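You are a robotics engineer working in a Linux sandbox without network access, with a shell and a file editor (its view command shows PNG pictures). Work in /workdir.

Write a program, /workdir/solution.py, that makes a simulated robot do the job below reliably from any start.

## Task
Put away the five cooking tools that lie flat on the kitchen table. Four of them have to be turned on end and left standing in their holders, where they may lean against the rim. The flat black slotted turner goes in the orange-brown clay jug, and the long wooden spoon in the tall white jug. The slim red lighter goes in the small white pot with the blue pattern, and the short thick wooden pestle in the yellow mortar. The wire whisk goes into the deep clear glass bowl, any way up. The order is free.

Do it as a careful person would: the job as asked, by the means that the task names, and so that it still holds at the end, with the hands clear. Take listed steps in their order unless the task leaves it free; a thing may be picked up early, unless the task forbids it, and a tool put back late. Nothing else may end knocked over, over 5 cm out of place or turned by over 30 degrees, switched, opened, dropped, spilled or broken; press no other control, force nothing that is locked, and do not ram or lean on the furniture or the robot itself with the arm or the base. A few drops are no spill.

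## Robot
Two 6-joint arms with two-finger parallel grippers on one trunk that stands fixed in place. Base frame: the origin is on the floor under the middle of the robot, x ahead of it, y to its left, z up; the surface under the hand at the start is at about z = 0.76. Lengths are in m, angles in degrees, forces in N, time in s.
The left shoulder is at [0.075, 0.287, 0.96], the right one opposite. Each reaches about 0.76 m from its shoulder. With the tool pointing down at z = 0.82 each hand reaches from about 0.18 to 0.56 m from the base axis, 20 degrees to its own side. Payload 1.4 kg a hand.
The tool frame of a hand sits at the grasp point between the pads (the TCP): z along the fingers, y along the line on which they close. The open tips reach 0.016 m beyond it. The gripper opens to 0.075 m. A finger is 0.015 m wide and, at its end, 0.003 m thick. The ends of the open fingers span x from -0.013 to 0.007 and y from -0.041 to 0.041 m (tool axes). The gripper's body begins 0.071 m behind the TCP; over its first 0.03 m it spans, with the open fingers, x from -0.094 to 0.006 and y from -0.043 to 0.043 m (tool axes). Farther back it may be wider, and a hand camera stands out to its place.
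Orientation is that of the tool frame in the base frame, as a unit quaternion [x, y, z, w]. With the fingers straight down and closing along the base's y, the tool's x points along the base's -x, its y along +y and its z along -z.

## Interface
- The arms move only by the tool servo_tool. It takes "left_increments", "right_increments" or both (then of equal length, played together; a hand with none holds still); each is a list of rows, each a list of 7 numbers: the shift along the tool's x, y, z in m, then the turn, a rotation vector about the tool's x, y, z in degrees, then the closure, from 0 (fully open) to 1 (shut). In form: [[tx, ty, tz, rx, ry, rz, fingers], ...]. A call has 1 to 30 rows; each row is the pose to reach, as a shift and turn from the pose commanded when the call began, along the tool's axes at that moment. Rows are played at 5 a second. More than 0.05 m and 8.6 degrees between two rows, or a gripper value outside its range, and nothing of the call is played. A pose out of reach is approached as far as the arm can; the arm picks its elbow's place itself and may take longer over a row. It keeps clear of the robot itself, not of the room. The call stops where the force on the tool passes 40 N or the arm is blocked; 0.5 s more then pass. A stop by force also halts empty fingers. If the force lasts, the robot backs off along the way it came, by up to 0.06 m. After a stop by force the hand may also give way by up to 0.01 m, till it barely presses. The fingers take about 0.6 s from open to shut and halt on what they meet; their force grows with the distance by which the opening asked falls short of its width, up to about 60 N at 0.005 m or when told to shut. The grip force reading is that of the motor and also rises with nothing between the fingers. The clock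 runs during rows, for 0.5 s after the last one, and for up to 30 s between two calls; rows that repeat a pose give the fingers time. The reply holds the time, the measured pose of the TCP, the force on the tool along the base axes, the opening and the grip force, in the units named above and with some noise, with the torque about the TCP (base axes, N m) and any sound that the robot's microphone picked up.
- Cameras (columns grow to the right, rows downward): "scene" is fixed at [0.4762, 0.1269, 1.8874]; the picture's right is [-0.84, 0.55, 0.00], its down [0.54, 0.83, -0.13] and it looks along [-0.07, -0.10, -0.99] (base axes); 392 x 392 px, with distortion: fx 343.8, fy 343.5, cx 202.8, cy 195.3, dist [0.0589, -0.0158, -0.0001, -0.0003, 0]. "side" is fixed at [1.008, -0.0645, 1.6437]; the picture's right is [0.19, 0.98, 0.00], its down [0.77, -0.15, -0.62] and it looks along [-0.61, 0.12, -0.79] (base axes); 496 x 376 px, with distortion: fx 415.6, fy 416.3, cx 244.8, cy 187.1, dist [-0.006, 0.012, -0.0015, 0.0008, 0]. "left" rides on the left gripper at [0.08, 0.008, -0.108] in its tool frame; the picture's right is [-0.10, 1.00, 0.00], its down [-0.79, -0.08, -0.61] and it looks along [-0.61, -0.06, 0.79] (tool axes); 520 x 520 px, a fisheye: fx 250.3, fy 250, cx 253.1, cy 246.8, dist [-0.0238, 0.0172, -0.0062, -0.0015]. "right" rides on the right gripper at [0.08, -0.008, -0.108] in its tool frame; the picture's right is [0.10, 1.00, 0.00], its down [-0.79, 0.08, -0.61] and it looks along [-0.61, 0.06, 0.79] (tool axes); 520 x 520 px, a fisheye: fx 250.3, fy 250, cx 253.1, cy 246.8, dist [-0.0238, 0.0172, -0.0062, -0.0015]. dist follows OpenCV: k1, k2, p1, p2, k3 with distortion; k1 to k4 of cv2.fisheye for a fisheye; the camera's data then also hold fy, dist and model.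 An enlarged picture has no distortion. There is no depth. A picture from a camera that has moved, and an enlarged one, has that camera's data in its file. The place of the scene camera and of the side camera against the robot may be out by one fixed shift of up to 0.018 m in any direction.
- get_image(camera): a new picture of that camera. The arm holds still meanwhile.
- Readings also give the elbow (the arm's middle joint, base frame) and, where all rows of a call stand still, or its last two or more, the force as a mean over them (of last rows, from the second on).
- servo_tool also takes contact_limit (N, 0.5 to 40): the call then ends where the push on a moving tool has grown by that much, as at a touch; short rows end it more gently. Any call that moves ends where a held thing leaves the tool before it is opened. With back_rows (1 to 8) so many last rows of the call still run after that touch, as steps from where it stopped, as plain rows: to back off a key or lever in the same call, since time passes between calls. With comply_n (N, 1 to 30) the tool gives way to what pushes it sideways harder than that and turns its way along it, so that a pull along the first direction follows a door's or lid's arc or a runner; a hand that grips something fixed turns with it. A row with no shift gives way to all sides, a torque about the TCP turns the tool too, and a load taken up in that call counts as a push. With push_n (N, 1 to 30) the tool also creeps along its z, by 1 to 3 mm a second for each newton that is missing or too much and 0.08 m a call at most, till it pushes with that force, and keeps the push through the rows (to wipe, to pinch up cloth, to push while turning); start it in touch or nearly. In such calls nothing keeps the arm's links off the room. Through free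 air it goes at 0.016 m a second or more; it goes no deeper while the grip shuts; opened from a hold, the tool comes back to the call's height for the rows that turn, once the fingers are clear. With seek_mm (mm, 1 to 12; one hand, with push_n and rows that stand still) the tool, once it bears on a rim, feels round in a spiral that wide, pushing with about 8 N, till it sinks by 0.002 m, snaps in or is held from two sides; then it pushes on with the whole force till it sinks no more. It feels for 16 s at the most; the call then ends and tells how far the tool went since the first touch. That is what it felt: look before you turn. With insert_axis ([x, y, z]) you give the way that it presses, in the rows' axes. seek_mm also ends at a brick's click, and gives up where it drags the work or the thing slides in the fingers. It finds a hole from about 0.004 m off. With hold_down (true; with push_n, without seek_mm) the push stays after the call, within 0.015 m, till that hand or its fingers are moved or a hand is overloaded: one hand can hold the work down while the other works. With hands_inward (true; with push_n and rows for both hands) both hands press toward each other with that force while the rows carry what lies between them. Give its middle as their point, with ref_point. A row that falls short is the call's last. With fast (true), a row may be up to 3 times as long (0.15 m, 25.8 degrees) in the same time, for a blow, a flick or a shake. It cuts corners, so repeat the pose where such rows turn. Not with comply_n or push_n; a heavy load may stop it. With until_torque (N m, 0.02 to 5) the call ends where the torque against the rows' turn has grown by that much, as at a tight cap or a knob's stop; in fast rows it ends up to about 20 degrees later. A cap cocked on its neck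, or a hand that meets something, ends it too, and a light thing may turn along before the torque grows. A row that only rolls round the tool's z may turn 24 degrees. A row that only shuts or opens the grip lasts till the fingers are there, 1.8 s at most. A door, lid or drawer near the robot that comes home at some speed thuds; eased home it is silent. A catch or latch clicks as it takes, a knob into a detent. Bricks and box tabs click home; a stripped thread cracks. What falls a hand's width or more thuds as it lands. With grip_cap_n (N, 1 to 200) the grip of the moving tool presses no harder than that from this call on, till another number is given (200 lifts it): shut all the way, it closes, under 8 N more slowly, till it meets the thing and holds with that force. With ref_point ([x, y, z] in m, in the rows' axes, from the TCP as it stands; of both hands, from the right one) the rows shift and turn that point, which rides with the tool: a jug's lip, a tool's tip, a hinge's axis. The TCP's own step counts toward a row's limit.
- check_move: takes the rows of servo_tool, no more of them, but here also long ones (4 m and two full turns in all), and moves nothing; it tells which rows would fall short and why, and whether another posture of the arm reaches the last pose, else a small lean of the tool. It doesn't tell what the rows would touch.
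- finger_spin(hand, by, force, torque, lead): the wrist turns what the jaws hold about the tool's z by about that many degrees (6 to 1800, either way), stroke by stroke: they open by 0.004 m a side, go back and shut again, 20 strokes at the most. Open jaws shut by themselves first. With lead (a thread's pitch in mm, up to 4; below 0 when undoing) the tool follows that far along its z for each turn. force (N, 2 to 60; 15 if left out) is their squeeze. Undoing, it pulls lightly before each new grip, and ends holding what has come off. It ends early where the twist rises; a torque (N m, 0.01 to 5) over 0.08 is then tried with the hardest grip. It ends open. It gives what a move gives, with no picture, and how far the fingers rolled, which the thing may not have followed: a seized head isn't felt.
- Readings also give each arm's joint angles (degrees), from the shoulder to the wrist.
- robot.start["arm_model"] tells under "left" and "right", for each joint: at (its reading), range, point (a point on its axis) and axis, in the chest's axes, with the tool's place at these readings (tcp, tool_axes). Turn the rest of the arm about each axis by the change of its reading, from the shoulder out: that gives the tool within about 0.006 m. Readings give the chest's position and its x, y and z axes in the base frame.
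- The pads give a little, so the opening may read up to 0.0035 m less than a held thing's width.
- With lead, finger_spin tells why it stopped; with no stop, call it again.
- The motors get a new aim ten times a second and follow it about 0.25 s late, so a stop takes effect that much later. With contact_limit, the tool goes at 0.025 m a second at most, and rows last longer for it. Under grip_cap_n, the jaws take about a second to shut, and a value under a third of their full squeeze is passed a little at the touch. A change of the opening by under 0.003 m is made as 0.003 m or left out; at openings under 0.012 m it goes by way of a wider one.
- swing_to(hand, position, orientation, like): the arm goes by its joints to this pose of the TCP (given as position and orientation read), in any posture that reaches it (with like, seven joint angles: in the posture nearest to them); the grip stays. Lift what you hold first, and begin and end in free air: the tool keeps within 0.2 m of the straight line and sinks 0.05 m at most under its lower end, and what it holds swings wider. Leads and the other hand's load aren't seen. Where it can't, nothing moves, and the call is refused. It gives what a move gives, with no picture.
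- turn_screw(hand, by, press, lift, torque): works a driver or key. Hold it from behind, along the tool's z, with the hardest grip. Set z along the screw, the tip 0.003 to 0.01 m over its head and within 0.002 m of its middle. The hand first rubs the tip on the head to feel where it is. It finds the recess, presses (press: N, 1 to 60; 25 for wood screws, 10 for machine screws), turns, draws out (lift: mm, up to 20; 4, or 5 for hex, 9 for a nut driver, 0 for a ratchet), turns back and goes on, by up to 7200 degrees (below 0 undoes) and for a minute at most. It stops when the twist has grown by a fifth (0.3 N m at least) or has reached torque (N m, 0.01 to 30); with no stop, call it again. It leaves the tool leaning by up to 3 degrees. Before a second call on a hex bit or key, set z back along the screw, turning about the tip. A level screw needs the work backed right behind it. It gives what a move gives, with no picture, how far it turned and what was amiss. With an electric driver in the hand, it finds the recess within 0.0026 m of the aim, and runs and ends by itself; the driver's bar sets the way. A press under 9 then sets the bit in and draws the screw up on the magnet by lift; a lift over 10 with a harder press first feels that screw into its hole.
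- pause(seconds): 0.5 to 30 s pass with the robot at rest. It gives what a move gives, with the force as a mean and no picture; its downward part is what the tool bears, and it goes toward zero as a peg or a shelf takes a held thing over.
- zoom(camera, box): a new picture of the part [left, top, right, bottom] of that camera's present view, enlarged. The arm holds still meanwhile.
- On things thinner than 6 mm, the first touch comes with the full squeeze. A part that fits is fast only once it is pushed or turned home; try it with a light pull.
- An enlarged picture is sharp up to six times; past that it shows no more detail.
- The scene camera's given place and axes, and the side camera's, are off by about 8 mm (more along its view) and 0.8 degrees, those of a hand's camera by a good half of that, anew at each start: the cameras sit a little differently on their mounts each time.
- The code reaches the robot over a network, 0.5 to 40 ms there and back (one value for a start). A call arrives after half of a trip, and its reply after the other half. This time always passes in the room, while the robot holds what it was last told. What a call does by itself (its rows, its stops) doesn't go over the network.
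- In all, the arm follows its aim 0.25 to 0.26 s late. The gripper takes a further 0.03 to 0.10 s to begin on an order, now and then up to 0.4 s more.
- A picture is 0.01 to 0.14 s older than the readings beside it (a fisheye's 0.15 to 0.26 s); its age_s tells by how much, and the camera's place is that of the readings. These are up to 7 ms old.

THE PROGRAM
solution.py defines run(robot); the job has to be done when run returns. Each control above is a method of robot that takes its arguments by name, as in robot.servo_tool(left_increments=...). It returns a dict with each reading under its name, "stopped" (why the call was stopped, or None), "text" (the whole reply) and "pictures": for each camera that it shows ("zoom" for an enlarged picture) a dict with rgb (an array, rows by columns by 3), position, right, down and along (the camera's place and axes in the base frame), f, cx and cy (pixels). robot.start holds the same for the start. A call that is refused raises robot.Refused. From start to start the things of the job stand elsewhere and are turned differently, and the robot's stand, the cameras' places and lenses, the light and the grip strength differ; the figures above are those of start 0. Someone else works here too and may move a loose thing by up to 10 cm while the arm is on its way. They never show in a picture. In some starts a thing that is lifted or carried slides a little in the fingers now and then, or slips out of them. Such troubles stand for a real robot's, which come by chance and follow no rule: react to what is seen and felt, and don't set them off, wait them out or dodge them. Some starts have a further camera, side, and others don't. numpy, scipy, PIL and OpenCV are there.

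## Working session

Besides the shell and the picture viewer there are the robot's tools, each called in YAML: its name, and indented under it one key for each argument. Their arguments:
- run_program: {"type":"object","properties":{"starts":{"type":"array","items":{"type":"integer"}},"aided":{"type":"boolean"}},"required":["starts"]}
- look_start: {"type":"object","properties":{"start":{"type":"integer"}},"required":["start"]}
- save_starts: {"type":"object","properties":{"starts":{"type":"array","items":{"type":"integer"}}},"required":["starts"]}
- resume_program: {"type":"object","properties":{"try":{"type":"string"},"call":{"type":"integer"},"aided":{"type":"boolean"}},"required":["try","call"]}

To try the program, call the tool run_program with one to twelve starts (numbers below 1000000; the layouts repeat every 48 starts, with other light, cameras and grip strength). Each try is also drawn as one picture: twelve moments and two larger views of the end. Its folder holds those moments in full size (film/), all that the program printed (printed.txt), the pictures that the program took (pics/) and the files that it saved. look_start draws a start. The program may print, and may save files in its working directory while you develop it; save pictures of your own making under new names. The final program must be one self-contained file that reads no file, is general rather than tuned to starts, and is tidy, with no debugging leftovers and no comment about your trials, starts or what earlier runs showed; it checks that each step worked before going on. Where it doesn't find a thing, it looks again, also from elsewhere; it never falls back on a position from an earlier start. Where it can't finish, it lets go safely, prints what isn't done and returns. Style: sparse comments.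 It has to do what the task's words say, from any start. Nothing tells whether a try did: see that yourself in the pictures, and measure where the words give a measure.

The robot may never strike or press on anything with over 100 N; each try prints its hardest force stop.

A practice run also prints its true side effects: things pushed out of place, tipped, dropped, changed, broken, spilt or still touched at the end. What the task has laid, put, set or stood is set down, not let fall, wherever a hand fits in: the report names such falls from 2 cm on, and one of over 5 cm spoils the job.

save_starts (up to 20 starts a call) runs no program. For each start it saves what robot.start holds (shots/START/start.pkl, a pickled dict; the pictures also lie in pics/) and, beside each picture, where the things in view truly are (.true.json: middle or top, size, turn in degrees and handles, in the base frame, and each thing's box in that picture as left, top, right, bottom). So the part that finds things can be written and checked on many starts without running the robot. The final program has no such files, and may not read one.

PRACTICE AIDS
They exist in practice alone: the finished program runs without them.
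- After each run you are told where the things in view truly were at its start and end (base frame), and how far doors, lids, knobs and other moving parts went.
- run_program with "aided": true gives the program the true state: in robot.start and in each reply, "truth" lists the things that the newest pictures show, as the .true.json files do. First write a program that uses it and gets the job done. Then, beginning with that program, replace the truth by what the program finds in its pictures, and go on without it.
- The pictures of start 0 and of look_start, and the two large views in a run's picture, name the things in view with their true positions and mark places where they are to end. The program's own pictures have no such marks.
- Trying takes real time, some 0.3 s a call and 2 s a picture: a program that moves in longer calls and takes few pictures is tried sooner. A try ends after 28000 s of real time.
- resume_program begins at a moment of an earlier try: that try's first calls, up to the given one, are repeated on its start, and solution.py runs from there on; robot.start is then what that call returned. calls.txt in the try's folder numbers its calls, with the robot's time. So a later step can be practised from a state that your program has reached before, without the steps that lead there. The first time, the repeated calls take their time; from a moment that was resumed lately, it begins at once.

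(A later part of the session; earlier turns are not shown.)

```bash
cd /workdir; ls; ls dev dev/src; cat dev/src/a_base.py
```

```text
dev
pics
runs
shots
solution.py
start0
view
dev:
X.pkl
cal.pkl
common.py
dv.py
e1.py
e2.py
e3.py
explib.py
kin.py
models.py
src
t1.py
t2.py
t3.py
t4.py
t5.py
t6.py
t7.py
t8.py
vis.py

dev/src:
a_base.py
b_things.py
c_vision.py
"""Puts five cooking tools away in their holders.

The outlines of known shapes are matched in the pictures of all cameras. The same matches calibrate the
cameras and the arms. Poses are 4 x 4 matrices in the base frame; joints are in degrees.
"""
import cv2
import numpy as np
from scipy.spatial.transform import Rotation as Rot

TABLE = 0.76
UP = np.array([0.0, 0.0, 1.0])


def metres(rows):
    return np.array(rows, float) / 1000


# Stations along each tool in mm: place, half width, half thickness, height of the middle as it lies.
TOOLS = {
    "pestle": metres([(0, 0, 0, 19), (1, 13, 13, 19), (3, 14, 14, 19), (20, 19.5, 19.5, 19), (40, 17.5, 17.5, 19),
                      (70, 13.5, 13.5, 19), (110, 12, 12, 19), (150, 11.5, 11.5, 19), (164, 14, 14, 19),
                      (168, 9, 9, 19), (170, 0, 0, 19)]),
    "lighter": metres([(0, 0, 0, 6), (0.2, 9, 5, 6), (2, 11, 6, 6), (82, 11, 6, 6), (86, 8.8, 5, 6),
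                       (123, 8.8, 5, 6), (124, 4, 4, 6), (131, 4, 4, 6), (132, 0, 0, 6)]),
    "whisk": metres([(0, 0, 0, 11), (1, 2, 2, 11), (10, 2, 2, 11), (12, 10.5, 10.5, 11), (120, 10.5, 10.5, 18),
                     (127, 5, 5, 19), (150, 8, 8, 21), (182, 15, 15, 23), (212, 23, 23, 25), (242, 27, 27, 27),
                     (265, 23, 23, 28), (280, 14, 14, 29), (289, 0, 0, 30)]),
    "spoon": metres([(0, 0, 0, 7), (2, 4.5, 4.5, 7), (6, 6.3, 6.3, 7), (212, 5.2, 5.2, 9), (220, 12, 5, 9),
                     (230, 18.5, 5, 9), (245, 23, 5, 9), (258, 24, 5, 9), (275, 21.5, 4, 9), (290, 13, 3, 9),
                     (299, 0, 0, 9)]),
    "turner": metres([(0, 0, 0, 8), (4, 8.5, 6, 8), (12, 11.7, 7.5, 8), (45, 12, 7.5, 9), (80, 10.5, 7, 10),
                      (121, 8, 6, 11), (123, 4.2, 4, 11), (170, 4.2, 4, 14), (227, 4.2, 4, 8), (228, 20, 2, 6),
                      (233, 24, 2, 6), (257, 36, 2, 4), (316, 38, 2, 3), (324, 33, 2, 3), (327, 25, 2, 3),
                      (327.2, 0, 0, 3)]),
}
# Outer wall of each vessel in mm: height, radius. A cup is any small vessel that isn't part of the job.
VESSELS = {
    "mortar": metres([(0, 45), (50, 52), (88, 66)]),
    "pot": metres([(0, 34), (10, 37), (95, 38)]),
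    "bowl": metres([(0, 40), (18, 62), (34, 75), (50, 83), (72, 92)]),
    "white jug": metres([(0, 37), (25, 45), (48, 48), (90, 41), (125, 33), (151, 38)]),
    "clay jug": metres([(0, 44), (20, 53), (55, 57.5), (100, 53.5), (135, 51), (166, 56)]),
    "cup": metres([(0, 31), (95, 38)]),
}
# Middle line of the jugs' handles in mm: radius, height.
HANDLES = {
    "white jug": metres([(36, 128), (58, 126), (71, 102), (64, 72), (48, 58)]),
    "clay jug": metres([(54, 138), (68, 136), (79, 108), (74, 76), (58, 62)]),
}
HANDLE_RADIUS = 0.005
# Two edges of an open finger as its own camera sees them, in the tool frame.
FINGER_EDGES = [metres([(3.7, 40.7, 15.9), (3.7, 41.3, 13.2), (3.7, 43.8, -1.3), (3.7, 45.9, -11.6), (3.7, 63.9, -55)]),
                metres([(-10.3, 38.7, 15.2), (-13.4, 38.7, 12.1), (-24.5, 38.7, -1.3), (-36, 38.7, -21.9)])]
# Balls that fill the hand, in the tool frame: x, y, z, radius. A finger's y counts from its pad.
FINGER_BALLS = metres([(1, 2, 12, 4), (-7, 2, 11, 4), (0, 3, 1, 6), (-16, 3, 0, 5), (-1, 5, -14, 8), (-27, 4, -14, 6),
                       (-2, 11, -31, 10), (-22, 10, -32, 10), (-43, 8, -32, 8), (-4, 14, -50, 13), (-30, 14, -50, 13),
                       (-57, 13, -49, 12), (-83, 14, -58, 12)])
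PALM_BALLS = metres([(x, y, -71, 17) for x in (-78, -44, -6) for y in (-30, 0, 30)]
                    + [(-44, 0, -98, 30), (-44, 0, -126, 30), (-78, 0, -88, 17), (86, 0, -113, 20)]
                    + [(x, 0, -113, 8) for x in (0, 18, 36, 54)])
OPEN = 0.075


def unit(v):
    v = np.asarray(v, float)
    return v / (np.linalg.norm(v, axis=-1, keepdims=True) + 1e-12)


def dot(a, b):
    return (a * b).sum(-1)


def level(angle):
    angle = np.asarray(angle, float)
    return np.stack([np.cos(angle), np.sin(angle), 0 * angle], -1)


def pose(p=(0, 0, 0), R=np.eye(3)):
    p = np.asarray(p, float)
    M = np.zeros(np.broadcast_shapes(p.shape[:-1], R.shape[:-2]) + (4, 4))
    M[..., :3, :3], M[..., :3, 3], M[..., 3, 3] = R, p, 1
    return M


def turn(vector):
    vector = np.asarray(vector, float)
    return Rot.from_rotvec(vector.reshape(-1, 3)).as_matrix().reshape(vector.shape + (3,))


def axes(x, z):
    """The rotation with this x axis whose z axis is nearest to z."""
    x, z = np.broadcast_arrays(unit(x), z)
    y = unit(np.cross(z, x))
    return np.stack([x, y, np.cross(x, y)], -1)


def step(twist, pivot=np.zeros(3)):
    """The motion of a twist: a rotation vector about the pivot, then a shift."""
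    R = turn(twist[..., :3])
    return pose(twist[..., 3:] + pivot - R @ pivot, R)


def twist_of(M):
    return np.r_[Rot.from_matrix(M[:3, :3]).as_rotvec(), M[:3, 3]]


def inverse(M):
    R = np.swapaxes(M[..., :3, :3], -1, -2)
    return pose(-(R @ M[..., :3, 3:])[..., 0], R)


def carry(M, points):
    return points @ np.swapaxes(M[..., :3, :3], -1, -2) + M[..., None, :3, 3]


def spaced(rows, gap, columns=3):
    """Evenly spaced rows along a polyline."""
    arc = np.r_[0, np.cumsum(np.linalg.norm(np.diff(rows[:, :columns], axis=0), axis=1))]
    at = np.linspace(0, arc[-1], int(arc[-1] / gap) + 2)
    return np.stack([np.interp(at, arc, column) for column in rows.T], -1)


def segments(lines):
    """Middles and directions of the pieces of polylines."""
    lines = np.asarray(lines)
    return (lines[:, 1:] + lines[:, :-1]).reshape(-1, 3) / 2, unit(np.diff(lines, axis=1)).reshape(-1, 3)


def joined(pairs):
    return tuple(np.concatenate(part) for part in zip(*pairs))


def combinations(*values):
    return [grid.ravel() for grid in np.meshgrid(*values, indexing="ij")]


def spread(degrees, millimetres):
    """The standard deviations of a twist."""
    return np.r_[np.radians(np.broadcast_to(degrees, 3)), np.broadcast_to(millimetres, 3) / 1000]


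class Unknown:
    """A few numbers to be estimated, which are expected to be near zero."""

    def __init__(self, sigma):
        self.sigma = np.asarray(sigma, float) + 1e-7
        self.x = np.zeros(len(self.sigma))


class Chain:
    """Closed-form kinematics of one arm. Its joints: yaw, shoulder, elbow, pitch, bend, roll."""

    def __init__(self, model, chest):
        point = np.array(model["point"]) + chest
        self.side = -np.sign(model["axis"][0][2])
        self.limits = np.delete(np.array(model["range"]), 2, 0)
        self.base = np.r_[point[0, :2], point[1, 2]]
        self.offset = np.linalg.norm(point[1] - self.base)
        self.upper = np.linalg.norm(point[3] - point[1])
        self.fore = np.linalg.norm(point[4] - point[3])
        self.crook = np.radians(model["at"][1] + model["at"][3]) - np.arccos((point[4, 2] - point[3, 2]) / self.fore)
        bend_axis = np.array(model["axis"][5])
        wrist = point[5] + bend_axis * dot(point[4] - point[5], bend_axis)
        self.link = np.linalg.norm(wrist - point[4])
        self.tool = np.array(model["tool_axes"]) @ (np.array(model["tcp"]) + chest - wrist) * [1, 0, 1]

    def forward(self, q):
        """The tool's pose, and the points shoulder, elbow, pitch joint and wrist."""
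        q = np.radians(q)
        out = level(-self.side * q[..., 0])

        def way(angle):
            return np.sin(angle)[..., None] * out + np.cos(angle)[..., None] * UP

        shoulder = self.base + self.offset * out
        elbow = shoulder + self.upper * way(q[..., 1])
        knuckle = elbow + self.fore * way(q[..., 1] + q[..., 2] - self.crook)
        pitch = q[..., 1] + q[..., 2] + q[..., 3]
        wrist = knuckle + self.link * way(pitch)
        bend, roll = self.side * (q[..., 4:5] - np.pi / 2), -self.side * q[..., 5:6]
        z = np.cos(bend) * way(pitch) + np.sin(bend) * np.cross(UP, out)
        under = way(pitch + np.pi / 2)
        R = axes(np.cos(roll) * under + np.sin(roll) * np.cross(z, under), z)
        return pose(wrist + R @ self.tool, R), np.stack([shoulder, elbow, knuckle, wrist], -2)

    def inverse(self, M):
        """The joints for a pose, and by how many degrees the arm is short of being stretched straight."""
        wrist = M[..., :3, 3] - M[..., :3, :3] @ self.tool - self.base
        out = unit(wrist * [1, 1, 0])
        x, z = M[..., :3, 0], M[..., :3, 2]
        pitch = np.arctan2(dot(z, out), z[..., 2]) % (2 * np.pi)
        bend = np.arcsin(np.clip(dot(z, np.cross(UP, out)), -1, 1))
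        under = np.cos(pitch)[..., None] * out - np.sin(pitch)[..., None] * UP
        roll = np.arctan2(dot(x, np.cross(z, under)), dot(x, under))
        r = dot(wrist, out) - self.offset - self.link * np.sin(pitch)
        h = wrist[..., 2] - self.link * np.cos(pitch)
        fold = np.arccos(np.clip((r * r + h * h - self.upper ** 2 - self.fore ** 2) / (2 * self.upper * self.fore), -1, 1))
        shoulder = np.arctan2(r, h) - np.arctan2(self.fore * np.sin(fold), self.upper + self.fore * np.cos(fold))
        elbow = fold + self.crook
        q = [-self.side * np.arctan2(out[..., 1], out[..., 0]), shoulder, elbow, pitch - shoulder - elbow,
             np.pi / 2 + self.side * bend, -self.side * roll]
        return np.degrees(np.stack(q, -1)), np.degrees(fold)
```

```bash
cd /workdir; cat dev/src/b_things.py; cat dev/src/c_vision.py
```

```text
class Thing:
    """Something on the table. Its x axis runs along a tool, or from a vessel's axis to its handle."""

    def __init__(self, name, M):
        self.name, self.M = name, M

    def moved(self, M):
        return type(self)(self.name, M)

    @property
    def middle(self):
        return carry(self.M, self.centre[None])[0]

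    def outline(self, eye):
        """Points and tangents of the outline as seen from eye."""
        points, tangents = self.own_outline(carry(inverse(self.M), eye[None])[0])
        return carry(self.M, points), tangents @ self.M[:3, :3].T


class Tool(Thing):
    slack = spread((4, 1.5, 6), (12, 12, 3))

    def __init__(self, name, M):
        super().__init__(name, M)
        self.shape = TOOLS[name]
        self.length = self.shape[-1, 0]
        self.centre = self.axis_at(self.length / 2)

    def axis_at(self, s):
        s = np.asarray(s, float)
        return np.stack([s, 0 * s, np.interp(s, self.shape[:, 0], self.shape[:, 3])], -1)

    def width_at(self, s):
        return 2 * np.interp(s, self.shape[:, 0], self.shape[:, 1])

    def own_outline(self, eye):
        s, a, b, _ = spaced(self.shape, self.length / 60, 2).T
        middle = self.axis_at(s)
        half = np.stack([0 * s, a, b], -1) + 1e-6
        side = half * unit(half * np.cross([1, 0, 0], eye - middle))
        return segments([middle + side, middle - side])

    def own_balls(self):
        s = np.linspace(0.006, self.length - 0.006, int(self.length / 0.012))
        a, b = (np.interp(s, self.shape[:, 0], self.shape[:, k]) for k in (1, 2))
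        radius = np.minimum(np.maximum(b, np.minimum(a, 0.007)), np.minimum(s, self.length - s))
        middle, out = self.axis_at(s), (a - radius)[:, None] * [0, 1, 0]
        wide = a - radius > 0.003
        return joined([(middle, radius), ((middle + out)[wide], radius[wide]), ((middle - out)[wide], radius[wide])])

    def balls(self):
        points, radii = self.own_balls()
        return carry(self.M, points), radii

    def hides(self, points, eye):
        return behind(points, eye, *self.balls())

    def distance(self, points):
        return ball_distance(points, *self.balls())


class Vessel(Thing):
    slack = spread((0, 0, 10), (12, 12, 0))

    def __init__(self, name, M):
        super().__init__(name, M)
        self.wall = VESSELS[name]
        self.height, self.rim = self.wall[-1]
        self.centre = self.height * UP
        self.handle = np.insert(spaced(HANDLES[name], 0.008), 1, 0, 1) if name in HANDLES else np.zeros((0, 3))

    def covers(self, points, eye):
        z = np.linspace(0, self.height, 14)
        t = (z - points[:, 2:]) / (eye[2] - points[:, 2:] + 1e-9)
        xy = points[:, None, :2] + t[..., None] * (eye - points)[:, None, :2]
        return ((np.linalg.norm(xy, axis=-1) < np.interp(z, *self.wall.T) - 0.002) & (t > 0) & (t < 1)).any(1)

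    def hides(self, points, eye):
        if self.name == "bowl":
            return np.zeros(len(points), bool)
        own = inverse(self.M)
        return self.covers(carry(own, points), carry(own, eye[None])[0])

    def own_outline(self, eye):
        out = level(np.linspace(0, 2 * np.pi, 64, endpoint=False))
        parts = []
        z = np.linspace(0.008, self.height - 0.008, 18)
        r = np.interp(z, *self.wall.T)
        slope = np.gradient(r, z)
        c = (r + slope * (eye[2] - z)) / np.hypot(*eye[:2])
        z, r, slope, c = (v[np.abs(c) < 0.8] for v in (z, r, slope, c))
        for sign in (1, -1):
            side = level(np.arctan2(eye[1], eye[0]) + sign * np.arccos(c))
            parts.append((r[:, None] * side + z[:, None] * UP, unit(UP + slope[:, None] * side)))
        if len(self.handle):
            side = HANDLE_RADIUS * unit(np.cross(np.gradient(self.handle, axis=0), eye - self.handle))
            parts.append(segments([self.handle + side, self.handle - side]))
        points, tangents = joined(parts)
        seen = ~self.covers(points, eye)
        return joined([(self.centre + self.rim * out, np.cross(UP, out)), (points[seen], tangents[seen])])

    def distance(self, points):
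        own = (points - self.M[:3, 3]) @ self.M[:3, :3]
        r, z = np.hypot(own[..., 0], own[..., 1]), own[..., 2]
        wall = np.abs(r - np.interp(z, *self.wall.T) + 0.0025)
        distance = np.hypot(wall, np.maximum(z - self.height, 0)) - 0.0025
        if len(self.handle):
            distance = np.minimum(distance, ball_distance(own, self.handle, np.full(len(self.handle), 0.007)))
        return distance


def ball_distance(points, centres, radii):
    """From points to a cluster of balls; only a lower bound where that is far."""
    middle = centres.mean(0)
    distance = np.linalg.norm(points - middle, axis=-1) - (np.linalg.norm(centres - middle, axis=1) + radii).max()
    near = distance < 0.04
    close = points[near] - middle
    squares = dot(close, close)[:, None] - 2 * close @ (centres - middle).T + dot(centres - middle, centres - middle)
    distance[near] = (np.sqrt(np.maximum(squares, 0)) - radii).min(1)
    return distance


def behind(points, eye, centres, radii):
    """Which points lie behind one of the balls."""
    way, centres = points - eye, centres - eye
    along = unit(way) @ centres.T
    between = (along > 0.03) & (along < np.linalg.norm(way, axis=1)[:, None])
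    return (between & (dot(centres, centres) - along ** 2 < radii ** 2)).any(1)


def sample(image, uv):
    flat = uv.reshape(-1, 2).astype(np.float32)
    grid = np.resize(flat, (len(flat) // 1024 + 1, 1024, 2))
    values = cv2.remap(image, grid, None, cv2.INTER_LINEAR).reshape(-1, *image.shape[2:])
    return values[:len(flat)].reshape(uv.shape[:-1] + image.shape[2:])


def doubled(normal):
    x, y = normal[..., 0], normal[..., 1]
    return np.stack([x * x - y * y, 2 * x * y], -1)


def edge_field(log):
    """Edge strength, 0 to 1, times the cosine and sine of twice the angle of the edge's normal."""
    soft = cv2.GaussianBlur(log, (0, 0), 0.9)
    gx, gy = cv2.Sobel(soft, cv2.CV_32F, 1, 0) / 8, cv2.Sobel(soft, cv2.CV_32F, 0, 1) / 8
    xx, yy, xy = (gx * gx).mean(2), (gy * gy).mean(2), (gx * gy).mean(2)
    size = np.sqrt(xx + yy) + 1e-6
    return np.stack([xx - yy, 2 * xy], -1) / (size * (cv2.dilate(size, np.ones((3, 3), np.uint8)) + 0.025))[..., None]


class Lens:
    def __init__(self, picture):
        self.f = np.array([picture["f"], picture.get("fy", picture["f"])])
        self.c = np.array([picture["cx"], picture["cy"]])
        self.model, self.dist = picture.get("model"), picture.get("dist")
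        self.size = np.array(picture["rgb"].shape[1::-1])
        rows = np.array([picture["right"], picture["down"], picture["along"]])
        self.given = pose(picture["position"], axes(rows[0], rows[2]))
        self.M = self.given

    @property
    def eye(self):
        return self.M[:3, 3]

    def project(self, points):
        q = (points - self.eye) @ self.M[:3, :3]
        r = np.hypot(q[..., 0], q[..., 1]) + 1e-9
        if self.model == "fisheye":
            t = np.minimum(np.arctan2(r, q[..., 2]), 1.3)
            t = t * np.polyval(np.r_[self.dist[::-1], 1], t * t)
        else:
            t = np.minimum(r / np.maximum(q[..., 2], 1e-3), 3)
            if self.model == "radial":
                t = t * np.polyval([self.dist[1], self.dist[0], 1], np.minimum(t * t, 1.5))
        return self.c + self.f * q[..., :2] * (t / r)[..., None]

    def normals(self, points, tangents):
        uv = self.project(points)
        return uv, unit(self.project(points + 1e-4 * tangents) - uv)[..., ::-1] * [-1, 1]


class View(Lens):
    """A picture. place(view) gives its camera's pose from the unknowns; screens are balls that may hide things."""

    def __init__(self, picture, place, unknowns, doubt):
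        super().__init__(picture)
        self.log = np.log(picture["rgb"].astype(np.float32) + 25)
        self.soft = cv2.GaussianBlur(self.log, (0, 0), 0.7)
        self.valid = np.zeros(self.log.shape[:2], np.float32)
        self.valid[3:-3, 3:-3] = 1
        if self.model == "fisheye":
            v, u = np.indices(self.valid.shape)
            self.valid[np.hypot(u - self.c[0], v - self.c[1]) > 1.03 * self.f[0]] = 0
        self.fields = {0: edge_field(self.log) * self.valid[..., None]}
        self.place, self.error = place, Unknown(doubt)
        self.unknowns = unknowns + [self.error]
        self.screens = None
        self.update()

    def update(self):
        self.M = self.place(self)

    def field(self, blur):
        if blur not in self.fields:
            self.fields[blur] = cv2.GaussianBlur(self.fields[0], (0, 0), blur) * np.sqrt(1 + blur * blur / 3)
        return self.fields[blur]

    def outline(self, thing, others=()):
        """The part of a thing's outline that this picture can show."""
        points, tangents = thing.outline(self.eye)
        seen = sample(self.valid, self.project(points)) > 0.99
        if seen.any():
            if self.screens:
                seen &= ~behind(points, self.eye, *self.screens)
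            for other in others:
                if other.name != thing.name:
                    seen &= ~other.hides(points, self.eye)
        return points[seen], tangents[seen]

    def agreement(self, points, tangents, blur=0):
        """For each point, how well an edge of the picture runs along its tangent: -1 to 1."""
        uv, normal = self.normals(points, tangents)
        return dot(sample(self.field(blur), uv), doubled(normal))

    def edges(self, points, tangents, reach):
        """Pixels from each point to the likeliest edge across it, a weight, and pixels per metre of shift."""
        uv, normal = self.normals(points, tangents)
        gain = np.stack([dot(self.project(points + e) - uv, normal) for e in 1e-5 * np.eye(3)], -1) / 1e-5
        steps = np.arange(-np.ceil(reach) - 1, np.ceil(reach) + 1.1, 0.5)
        line = uv[:, None] + steps[:, None] * normal[:, None]
        along = normal[:, None, ::-1] * [1, -1]
        colour = sum(sample(self.soft, line + k * along) for k in (-1.5, 0, 1.5)) / 3
        size = np.sqrt((np.gradient(colour, 0.5, axis=1) ** 2).mean(2)) * (sample(self.valid, line) > 0.99)
        left, mid, right = size[:, :-2], size[:, 1:-1], size[:, 2:]
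        peak = (mid >= left) & (mid > right) & (np.minimum(left, right) > 0)
        merit = peak * mid / (mid + 0.03) * np.exp(-(steps[1:-1] / reach) ** 2)
        best = np.arange(len(uv)), merit.argmax(1)
        bow = np.minimum(left[best] + right[best] - 2 * mid[best], -1e-9)
        offset = steps[1:-1][best[1]] + 0.25 * np.clip((left[best] - right[best]) / bow, -2, 2)
        return offset, merit[best] ** 2 / (1 + (2 * offset / reach) ** 2), gain


def match(thing, views, others=()):
    """The mean agreement of a thing's outline with the pictures, and how many of its points they show."""
    values = np.concatenate([view.agreement(*view.outline(thing, others)) for view in views])
    return values.sum() / max(len(values), 1), len(values)


def climb(sights, motion, sigma, count=1500, blurs=(3, 2, 1, 0.6)):
    """Random search for the x whose motion(x) lays the outlines of sights (view, points, tangents) on edges."""
    random = np.random.default_rng(0)
    best = np.zeros((1, len(sigma)))
    for k, blur in enumerate(blurs):
        x = best[random.integers(len(best), size=count)] + random.normal(size=(count, len(sigma))) * sigma * 0.35 ** k
        x = np.r_[best, x]
        M = motion(x)
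        turned = pose(R=M[:, :3, :3])
        score = sum(view.agreement(carry(M, points), carry(turned, tangents), blur).sum(1)
                    for view, points, tangents in sights)
        best = x[np.argsort(0.5 * ((x / (sigma + 1e-9)) ** 2).sum(1) * 0.3 - score)[:max(1, 24 >> 2 * k)]]
    return best[0]


def fit(views, things, free, unknowns=(), reaches=(4, 3, 2, 2, 1.5)):
    """Adjusts the things in free (name: spread), the views' errors and the unknowns till outlines lie on edges."""
    shifts = {name: Unknown(sigma) for name, sigma in free.items()}
    start = {thing.name: thing.M for thing in things}
    unknowns = list(unknowns) + [view.error for view in views] + list(shifts.values())
    ends = np.cumsum([0] + [len(u.x) for u in unknowns])
    column = dict(zip(unknowns, ends))

    def placed(thing):
        return start[thing.name] @ step(shifts[thing.name].x, thing.centre)

    def jacobian(place, own):
        J, back = np.zeros((6, ends[-1])), inverse(place())
        for u in own:
            for k in range(len(u.x) if u in column else 0):
                u.x[k] += 1e-5
                J[:, column[u] + k] = twist_of(place() @ back) / 1e-5
                u.x[k] -= 1e-5
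        return J

    for reach in reaches:
        firm = np.concatenate([u.sigma ** -2 / (1 + ((u.x / u.sigma) ** 2).sum() / 20) for u in unknowns])
        H, g = np.diag(firm), -firm * np.concatenate([u.x for u in unknowns])
        moves = {t.name: jacobian(lambda: placed(t), [shifts[t.name]]) if t.name in free else 0 for t in things}
        for view in views:
            camera = jacobian(lambda: view.place(view), view.unknowns)
            for thing in things:
                points, tangents = view.outline(thing, things)
                if len(points) > 5:
                    offset, weight, gain = view.edges(points, tangents, reach)
                    weight = weight / (3 + dot(gain, gain) * 0.002 ** 2)
                    rows = np.c_[np.cross(points, gain), gain] @ (moves[thing.name] - camera)
                    H += rows.T @ (weight[:, None] * rows)
                    g += rows.T @ (weight * offset)
        change = np.linalg.solve(H, g)
        for u in unknowns:
            u.x += change[column[u]:column[u] + len(u.x)]
        for thing in things:
            if thing.name in free:
                thing.M = placed(thing)
        for view in views:
            view.update()


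class Map:
    """The pictures laid out on a level plane at some height above the table."""
    CELL = 0.0015
    AREA = ((0.14, -0.62), (0.95, 0.62))

    def __init__(self, views, height, area=AREA):
        x, y = (np.arange(low, high, self.CELL) for low, high in zip(*area))
        self.points = np.stack(np.broadcast_arrays(x[None], y[:, None], TABLE + height), -1)
        field, total = 0, 1e-3
        for view in views:
            uv = view.project(self.points).astype(np.float32)
            weight = cv2.erode(cv2.remap(view.valid, uv, None, cv2.INTER_NEAREST), np.ones((5, 5), np.uint8))
            if view.screens:
                coarse = self.points[::6, ::6]
                clear = ~behind(coarse.reshape(-1, 3), view.eye, *view.screens).reshape(coarse.shape[:2])
                weight *= cv2.resize(clear.astype(np.float32), weight.shape[::-1])
            field = field + weight[..., None] * edge_field(cv2.remap(view.log, uv, None, cv2.INTER_LINEAR))
            total = total + weight
        self.field = field / total[..., None]

    def response(self, field, points, tangents):
        cells = np.round(points[:, :2] / self.CELL).astype(int)
        half = np.abs(cells).max(0)
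        kernel = np.zeros((2 * half[1] + 1, 2 * half[0] + 1, 2), np.float32)
        np.add.at(kernel, (cells[:, 1] + half[1], cells[:, 0] + half[0]), -doubled(unit(tangents[:, :2])) / len(cells))
        padded = cv2.copyMakeBorder(field, half[1], half[1], half[0], half[0], cv2.BORDER_CONSTANT)
        return cv2.matchTemplate(padded, kernel, cv2.TM_CCORR)

    def peaks(self, response, count):
        rows, columns = np.nonzero(response >= cv2.dilate(response, np.ones((15, 15), np.uint8)))
        order = np.argsort(-response[rows, columns])[:count]
        return [(response[i, j], self.points[i, j] * [1, 1, 0] + TABLE * UP) for i, j in zip(rows[order], columns[order])]

    def vessels(self, name, count):
        out = level(np.linspace(0, 2 * np.pi, 120, endpoint=False))
        field = cv2.GaussianBlur(self.field, (0, 0), 0.8)
        response = self.response(field, VESSELS[name][-1, 1] * out, np.cross(UP, out))
        return [Vessel(name, pose(p)) for _, p in self.peaks(response, count)]

    def tools(self, name, count):
        field = cv2.GaussianBlur(self.field, (0, 0), 1.2)
        model, found = Tool(name, pose()), []
        for yaw in np.linspace(0, 2 * np.pi, int(model.length * 300), endpoint=False):
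            M = pose(R=turn(yaw * UP)) @ pose(-model.centre * [1, 1, 0])
            response = self.response(field, *model.moved(M).outline(10 * UP))
            found += [(value, model.moved(pose(p) @ M)) for value, p in self.peaks(response, 3)]
        tools = []
        for _, tool in sorted(found, key=lambda pair: -pair[0]):
            if all(np.linalg.norm(tool.middle - t.middle) > 0.02 or dot(tool.M[:3, 0], t.M[:3, 0]) < 0.9 for t in tools):
                tools.append(tool)
                if len(tools) == count:
                    break
        return tools
```

```bash
cd /workdir/dev; cat common.py dv.py t8.py explib.py e3.py
```

```text
import pickle, json, numpy as np, cv2, glob
def load(i):
    return pickle.load(open(f'/workdir/shots/{i}/start.pkl','rb'))
def truth(i):
    T={}
    for f in glob.glob(f'/workdir/shots/{i}/pics/*.true.json'):
        for t in json.load(open(f))['things']:
            n=t['name']+('' if 'centre' in t else '_goal')
            T[n]=t
    return T
def grid(ims,cols):
    h=max(i.shape[0] for i in ims); w=max(i.shape[1] for i in ims)
    rows=(len(ims)+cols-1)//cols
    G=np.zeros((rows*h,cols*w,3),np.uint8)
    for k,i in enumerate(ims):
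        r,c=divmod(k,cols); G[r*h:r*h+i.shape[0],c*w:c*w+i.shape[1]]=i
    return G
def save(name,rgb): cv2.imwrite('/workdir/view/'+name,rgb[...,::-1])
from scipy.spatial.transform import Rotation as Rot
from scipy.optimize import least_squares
def camR(c): return np.array([c['right'],c['down'],c['along']],float).T
def proj(c,P,R=None,p=None):
    R=camR(c) if R is None else R; p=np.array(c['position']) if p is None else p
    q=(np.asarray(P,float)-p)@R
    m=c.get('model'); d=c.get('dist')
    if m=='fisheye':
        r=np.hypot(q[...,0],q[...,1])+1e-12; th=np.arctan2(r,q[...,2]); t2=th*th
        s=th*(1+t2*(d[0]+t2*(d[1]+t2*(d[2]+t2*d[3]))))/r
        x,y=q[...,0]*s,q[...,1]*s
    else:
        x,y=q[...,0]/q[...,2],q[...,1]/q[...,2]
        if m=='radial':
            r2=x*x+y*y; k=1+r2*(d[0]+r2*(d[1]+r2*d[4]))
            x,y=x*k+2*d[2]*x*y+d[3]*(r2+2*x*x), y*k+d[2]*(r2+2*y*y)+2*d[3]*x*y
    return np.stack([c['cx']+c['f']*x,c['cy']+c.get('fy',c['f'])*y],-1)
def corners(t):
    s=np.array(t['size'])/2
    C=np.array([[a,b,c] for a in(-1,1) for b in(-1,1) for c in(-1,1)])*s
    return Rot.from_euler('z',t['yaw'],degrees=True).apply(C)+t['centre']
def boxpose(c,things,verbose=False):
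    th=[t for t in things if 'box' in t and t.get('tilt')==0]
    H,W=c['rgb'].shape[:2]
    def res(x):
        R=Rot.from_rotvec(x[:3]).as_matrix()@camR(c); p=np.array(c['position'])+x[3:]
        o=[]
        for t in th:
            uv=proj(c,corners(t),R,p); b=np.r_[uv.min(0),uv.max(0)]
            ok=(np.array(t['box'])>0)&(np.array(t['box'])<[W-1,H-1,W-1,H-1])
            o+=list((b-t['box'])[ok])
        return np.r_[o,x[3:]/0.02]
    r=least_squares(res,np.zeros(6),loss='soft_l1')
    return r.x,r.fun[:-3],len(th)
def runlog(name):
    return pickle.load(open(f'/workdir/runs/{name}/log.pkl','rb'))
def pic(o): return list(o['pictures'].values())[0]
def ortho(cams,z,x0,x1,y0,y1,res):
    X,Y=np.meshgrid(np.arange(x0,x1,res),np.arange(y0,y1,res),indexing='ij')
    P=np.stack([X,Y,0*X+z],-1); acc=0; W=1e-6
    for c in cams:
        uv=proj(c,P).astype(np.float32); h,w=c['rgb'].shape[:2]
        wt=np.clip(np.minimum(np.minimum(uv[...,0],w-1-uv[...,0]),np.minimum(uv[...,1],h-1-uv[...,1])),0,30)[...,None]
        acc=acc+wt*cv2.remap(c['rgb'],uv[...,0],uv[...,1],cv2.INTER_LINEAR); W=W+wt
    return (acc/W).astype(np.uint8)
from common import *
import time
for f in sorted(glob.glob('/workdir/dev/src/*.py')): exec(compile(open(f).read(),f,'exec'))
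np.set_printoptions(precision=2,suppress=True,linewidth=200)
def true_world(i):
    T=truth(i%48)
    if i%48+48<60: T={**truth(i%48+48),**T}
    W={}
    for n,k,add in [('clay jug','clay jug_goal',90),('white jug','milk jug_goal',0),('pot','lighter pot_goal',0),('mortar','mortar_goal',0)]:
        if k in T: W[n]=Vessel(n,pose(np.r_[T[k]['top'][:2],TABLE],turn(np.radians(T[k]['yaw']+add)*UP)))
    if 'white jug' not in W and 'milk jug' in T:
        t=T['milk jug']; a=np.radians(t['yaw']); W['white jug']=Vessel('white jug',pose(np.r_[t['centre'][:2],TABLE]-0.013*level(a),turn(a*UP)))
    W['bowl']=Vessel('bowl',pose(np.r_[T['glass bowl']['centre'][:2],TABLE]))
    for n,k,add in [('turner','turner',0),('spoon','wooden spoon',0),('whisk','whisk',0),('pestle','pestle',-90),('lighter','lighter',-90)]:
        t=T[k]; R=turn([0,0,np.radians(t['yaw']+add)])
        W[n]=Tool(n,pose(np.r_[t['centre'][:2],TABLE+(0.004 if n=='pestle' and t['centre'][2]>0.78 else 0)]-R[:,0]*TOOLS[n][-1,0]/2,R))
    return W
def rgb(v): return np.clip(np.exp(v.log)-25,0,255).astype(np.uint8)
def draw(v,P,im=None,k=2,col=(0,255,0)):
    if im is None: im=cv2.resize(rgb(v),None,fx=k,fy=k,interpolation=cv2.INTER_CUBIC)
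    for u in v.project(P): 
        if np.abs(u).max()<5000: cv2.circle(im,tuple(int(x) for x in np.round((u+0.5)*k-0.5)),1,col,-1)
    return im
RUNS=[f'006_start{i}' for i in [97,102,105,106,108,109,136,137,138,140,141,143]]+[f'005_start{i}' for i in (0,3,4,5)]
from dv import *
for r in RUNS:
    i=int(r.split('start')[1]); st,LOG=runlog(r); W=true_world(i); t0=time.time()
    V=[View(pic(o),lambda v:v.given,[],spread(0,0)) for n,t,k,o in LOG if n=='zoom' and t=='tile']
    m=Map(V,0.01); o=f'{i:3d}'
    for n in list(TOOLS)+list(VESSELS)[:5]:
        C=m.tools(n,4) if n in TOOLS else Map(V,VESSELS[n][-1,0]).vessels(n,4)
        res=[]
        for c in C:
            fit(V,[c],{n:c.slack},reaches=(4,3,2))
            ok=n in W and np.linalg.norm(c.middle-W[n].middle)<0.045 and (n in VESSELS or dot(c.M[:3,0],W[n].M[:3,0])>0.98)
            res.append((match(c,V)[0],ok))
        o+=f' {n[:3]} {max([s for s,k in res if k]+[0]):.2f}/{max([s for s,k in res if not k]+[0]):.2f}'
    print(o,round(time.time()-t0),flush=True)

import pickle
np.set_printoptions(precision=4, suppress=True, linewidth=200)
LOG = []


def project(c, P):
    R = np.array([c['right'], c['down'], c['along']], float).T
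    q = (np.asarray(P, float) - c['position']) @ R
    m = c.get('model'); d = c.get('dist')
    if m == 'fisheye':
        r = np.hypot(q[..., 0], q[..., 1]) + 1e-12; th = np.arctan2(r, q[..., 2]); t2 = th * th
        s = th * (1 + t2 * (d[0] + t2 * (d[1] + t2 * (d[2] + t2 * d[3])))) / r
        x, y = q[..., 0] * s, q[..., 1] * s
    else:
        x, y = q[..., 0] / q[..., 2], q[..., 1] / q[..., 2]
        if m == 'radial':
            r2 = x * x + y * y; k = 1 + r2 * (d[0] + r2 * (d[1] + r2 * d[4]))
            x, y = x * k, y * k
    return np.stack([c['cx'] + c['f'] * x, c['cy'] + c.get('fy', c['f']) * y], -1)


class Rec:
    def __init__(s, robot):
        s.r = robot; s.start = robot.start; s.last = robot.start; s.n = 0; s.tag = ''
    def __getattr__(s, name):
        def f(**k):
            out = getattr(s.r, name)(**k)
            LOG.append((name, s.tag, k, out))
            if 'left_position' in out: s.last = out
            return out
        return f
    def dump(s):
        pickle.dump((s.start, LOG), open('log.pkl', 'wb'))


class Arm:
    def __init__(s, rb, hand):
        s.rb = rb; s.h = hand
        s.ch = Chain(rb.start['arm_model'][hand], np.array(rb.start['chest position']))
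        s.p, s.R = s.meas(); s.g = 0.0
    def meas(s):
        return np.array(s.rb.last[s.h + '_position']), Rot.from_quat(s.rb.last[s.h + '_orientation']).as_matrix()
    def q(s):
        return np.delete(s.rb.last[s.h + '_joint angles'], 2)
    def play(s, poses, g=None, **k):
        if g is not None: s.g = g
        for i in range(0, len(poses), 30):
            rows = [[*((p - s.p) @ s.R), *np.degrees(Rot.from_matrix(s.R.T @ R).as_rotvec()), s.g] for p, R in poses[i:i + 30]]
            out = s.rb.servo_tool(**{s.h + '_increments': [[float(v) for v in r] for r in rows]}, **k)
            s.p, s.R = poses[i:i + 30][-1]
            if out['stopped']: print('STOP', out['stopped']); break
        return out
    def line(s, p, R=None, step=0.03, turn=6, **k):
        p = np.array(p, float); R = s.R if R is None else R
        rv = Rot.from_matrix(s.R.T @ R).as_rotvec()
        n = int(max(1, np.ceil(np.linalg.norm(p - s.p) / step), np.ceil(np.degrees(np.linalg.norm(rv)) / turn)))
        return s.play([(s.p + (p - s.p) * t, s.R @ Rot.from_rotvec(rv * t).as_matrix()) for t in np.arange(1, n + 1) / n], **k)
    def joint(s, p, R, **k):
        q0 = s.ch.inverse(s.p, s.R)[0]; q1, m = s.ch.inverse(np.array(p, float), R)
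        if m < 0: print('unreachable', q1, m)
        for n in range(1, 200):
            P, RR, _ = s.ch.forward(q0 + (q1 - q0) * (np.arange(n + 1) / n)[:, None])
            if np.linalg.norm(np.diff(P, axis=0), axis=1).max() < 0.035 and np.degrees(Rot.from_matrix(RR[:-1].transpose(0, 2, 1) @ RR[1:]).magnitude().max()) < 7: break
        return s.play(list(zip(P[1:], RR[1:])), **k)
    def report(s, tag=''):
        p, R = s.meas()
        print(tag, s.h, 'cmd', s.p, 'err mm', (p - s.p) * 1000, 'rot', np.degrees(Rot.from_matrix(R @ s.R.T).as_rotvec()), 'dq', s.q() - s.ch.inverse(s.p, s.R)[0], 'F', s.rb.last[s.h + '_ft_force'], 'open', s.rb.last[s.h + '_opening'], 't', s.rb.last['time_s'])


def frame(z, x):
    z = unit(z); x = unit(np.array(x, float) - z * dot(z, np.array(x, float)))
    return np.stack([x, np.cross(z, x), z], -1)


def zoom_at(rb, cam, P, size, view=None):
    c = view or rb.start['pictures'][cam]
    u, v = project(c, P)
    h = size / 2 * c['f'] / np.linalg.norm(np.array(P) - c['position'])
    H, W = c['rgb'].shape[:2]
    h = min(h, H / 2 - 1)
    u = np.clip(u, h, W - h); v = np.clip(v, h, H - h)
    return rb.zoom(camera=cam, box=[float(u - h), float(v - h), float(u + h), float(v + h)])

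PARK = [-75, 0, 85, 65, 90, 0]
SURVEY = [[-10, -20, 108, 55, 50, -35], [-4, -8, 102, 69, 83, -2], [19, 8, 89, 66, 90, -72], [50, 21, 67, 70, 123, 53], [26, 14, 78, 39, 95, 4], [21, 16, 79, 63, 87, 84]]

def go(a, q):
    a.joint(*a.ch.forward(q)[:2])

def run(robot):
    rb = Rec(robot)
    L, Rr = Arm(rb, 'left'), Arm(rb, 'right')
    go(L, PARK); go(Rr, PARK)
    rb.tag = 'tile'
    rb.get_image(camera='scene')
    for x in (0.39, 0.71):
        for y in (-0.34, 0.02, 0.38):
            zoom_at(rb, 'scene', [x, y, 0.78], 0.5)
    rb.tag = 'side'
    if 'side' in rb.start['pictures']:
        for y in (-0.2, 0.2): zoom_at(rb, 'side', [0.52, y, 0.8], 0.65)
    rb.tag = 'calib'
    for a in (L, Rr):
        for q in SURVEY:
            go(a, q)
            rb.get_image(camera=a.h)
        go(a, PARK)
    rb.dump()
```

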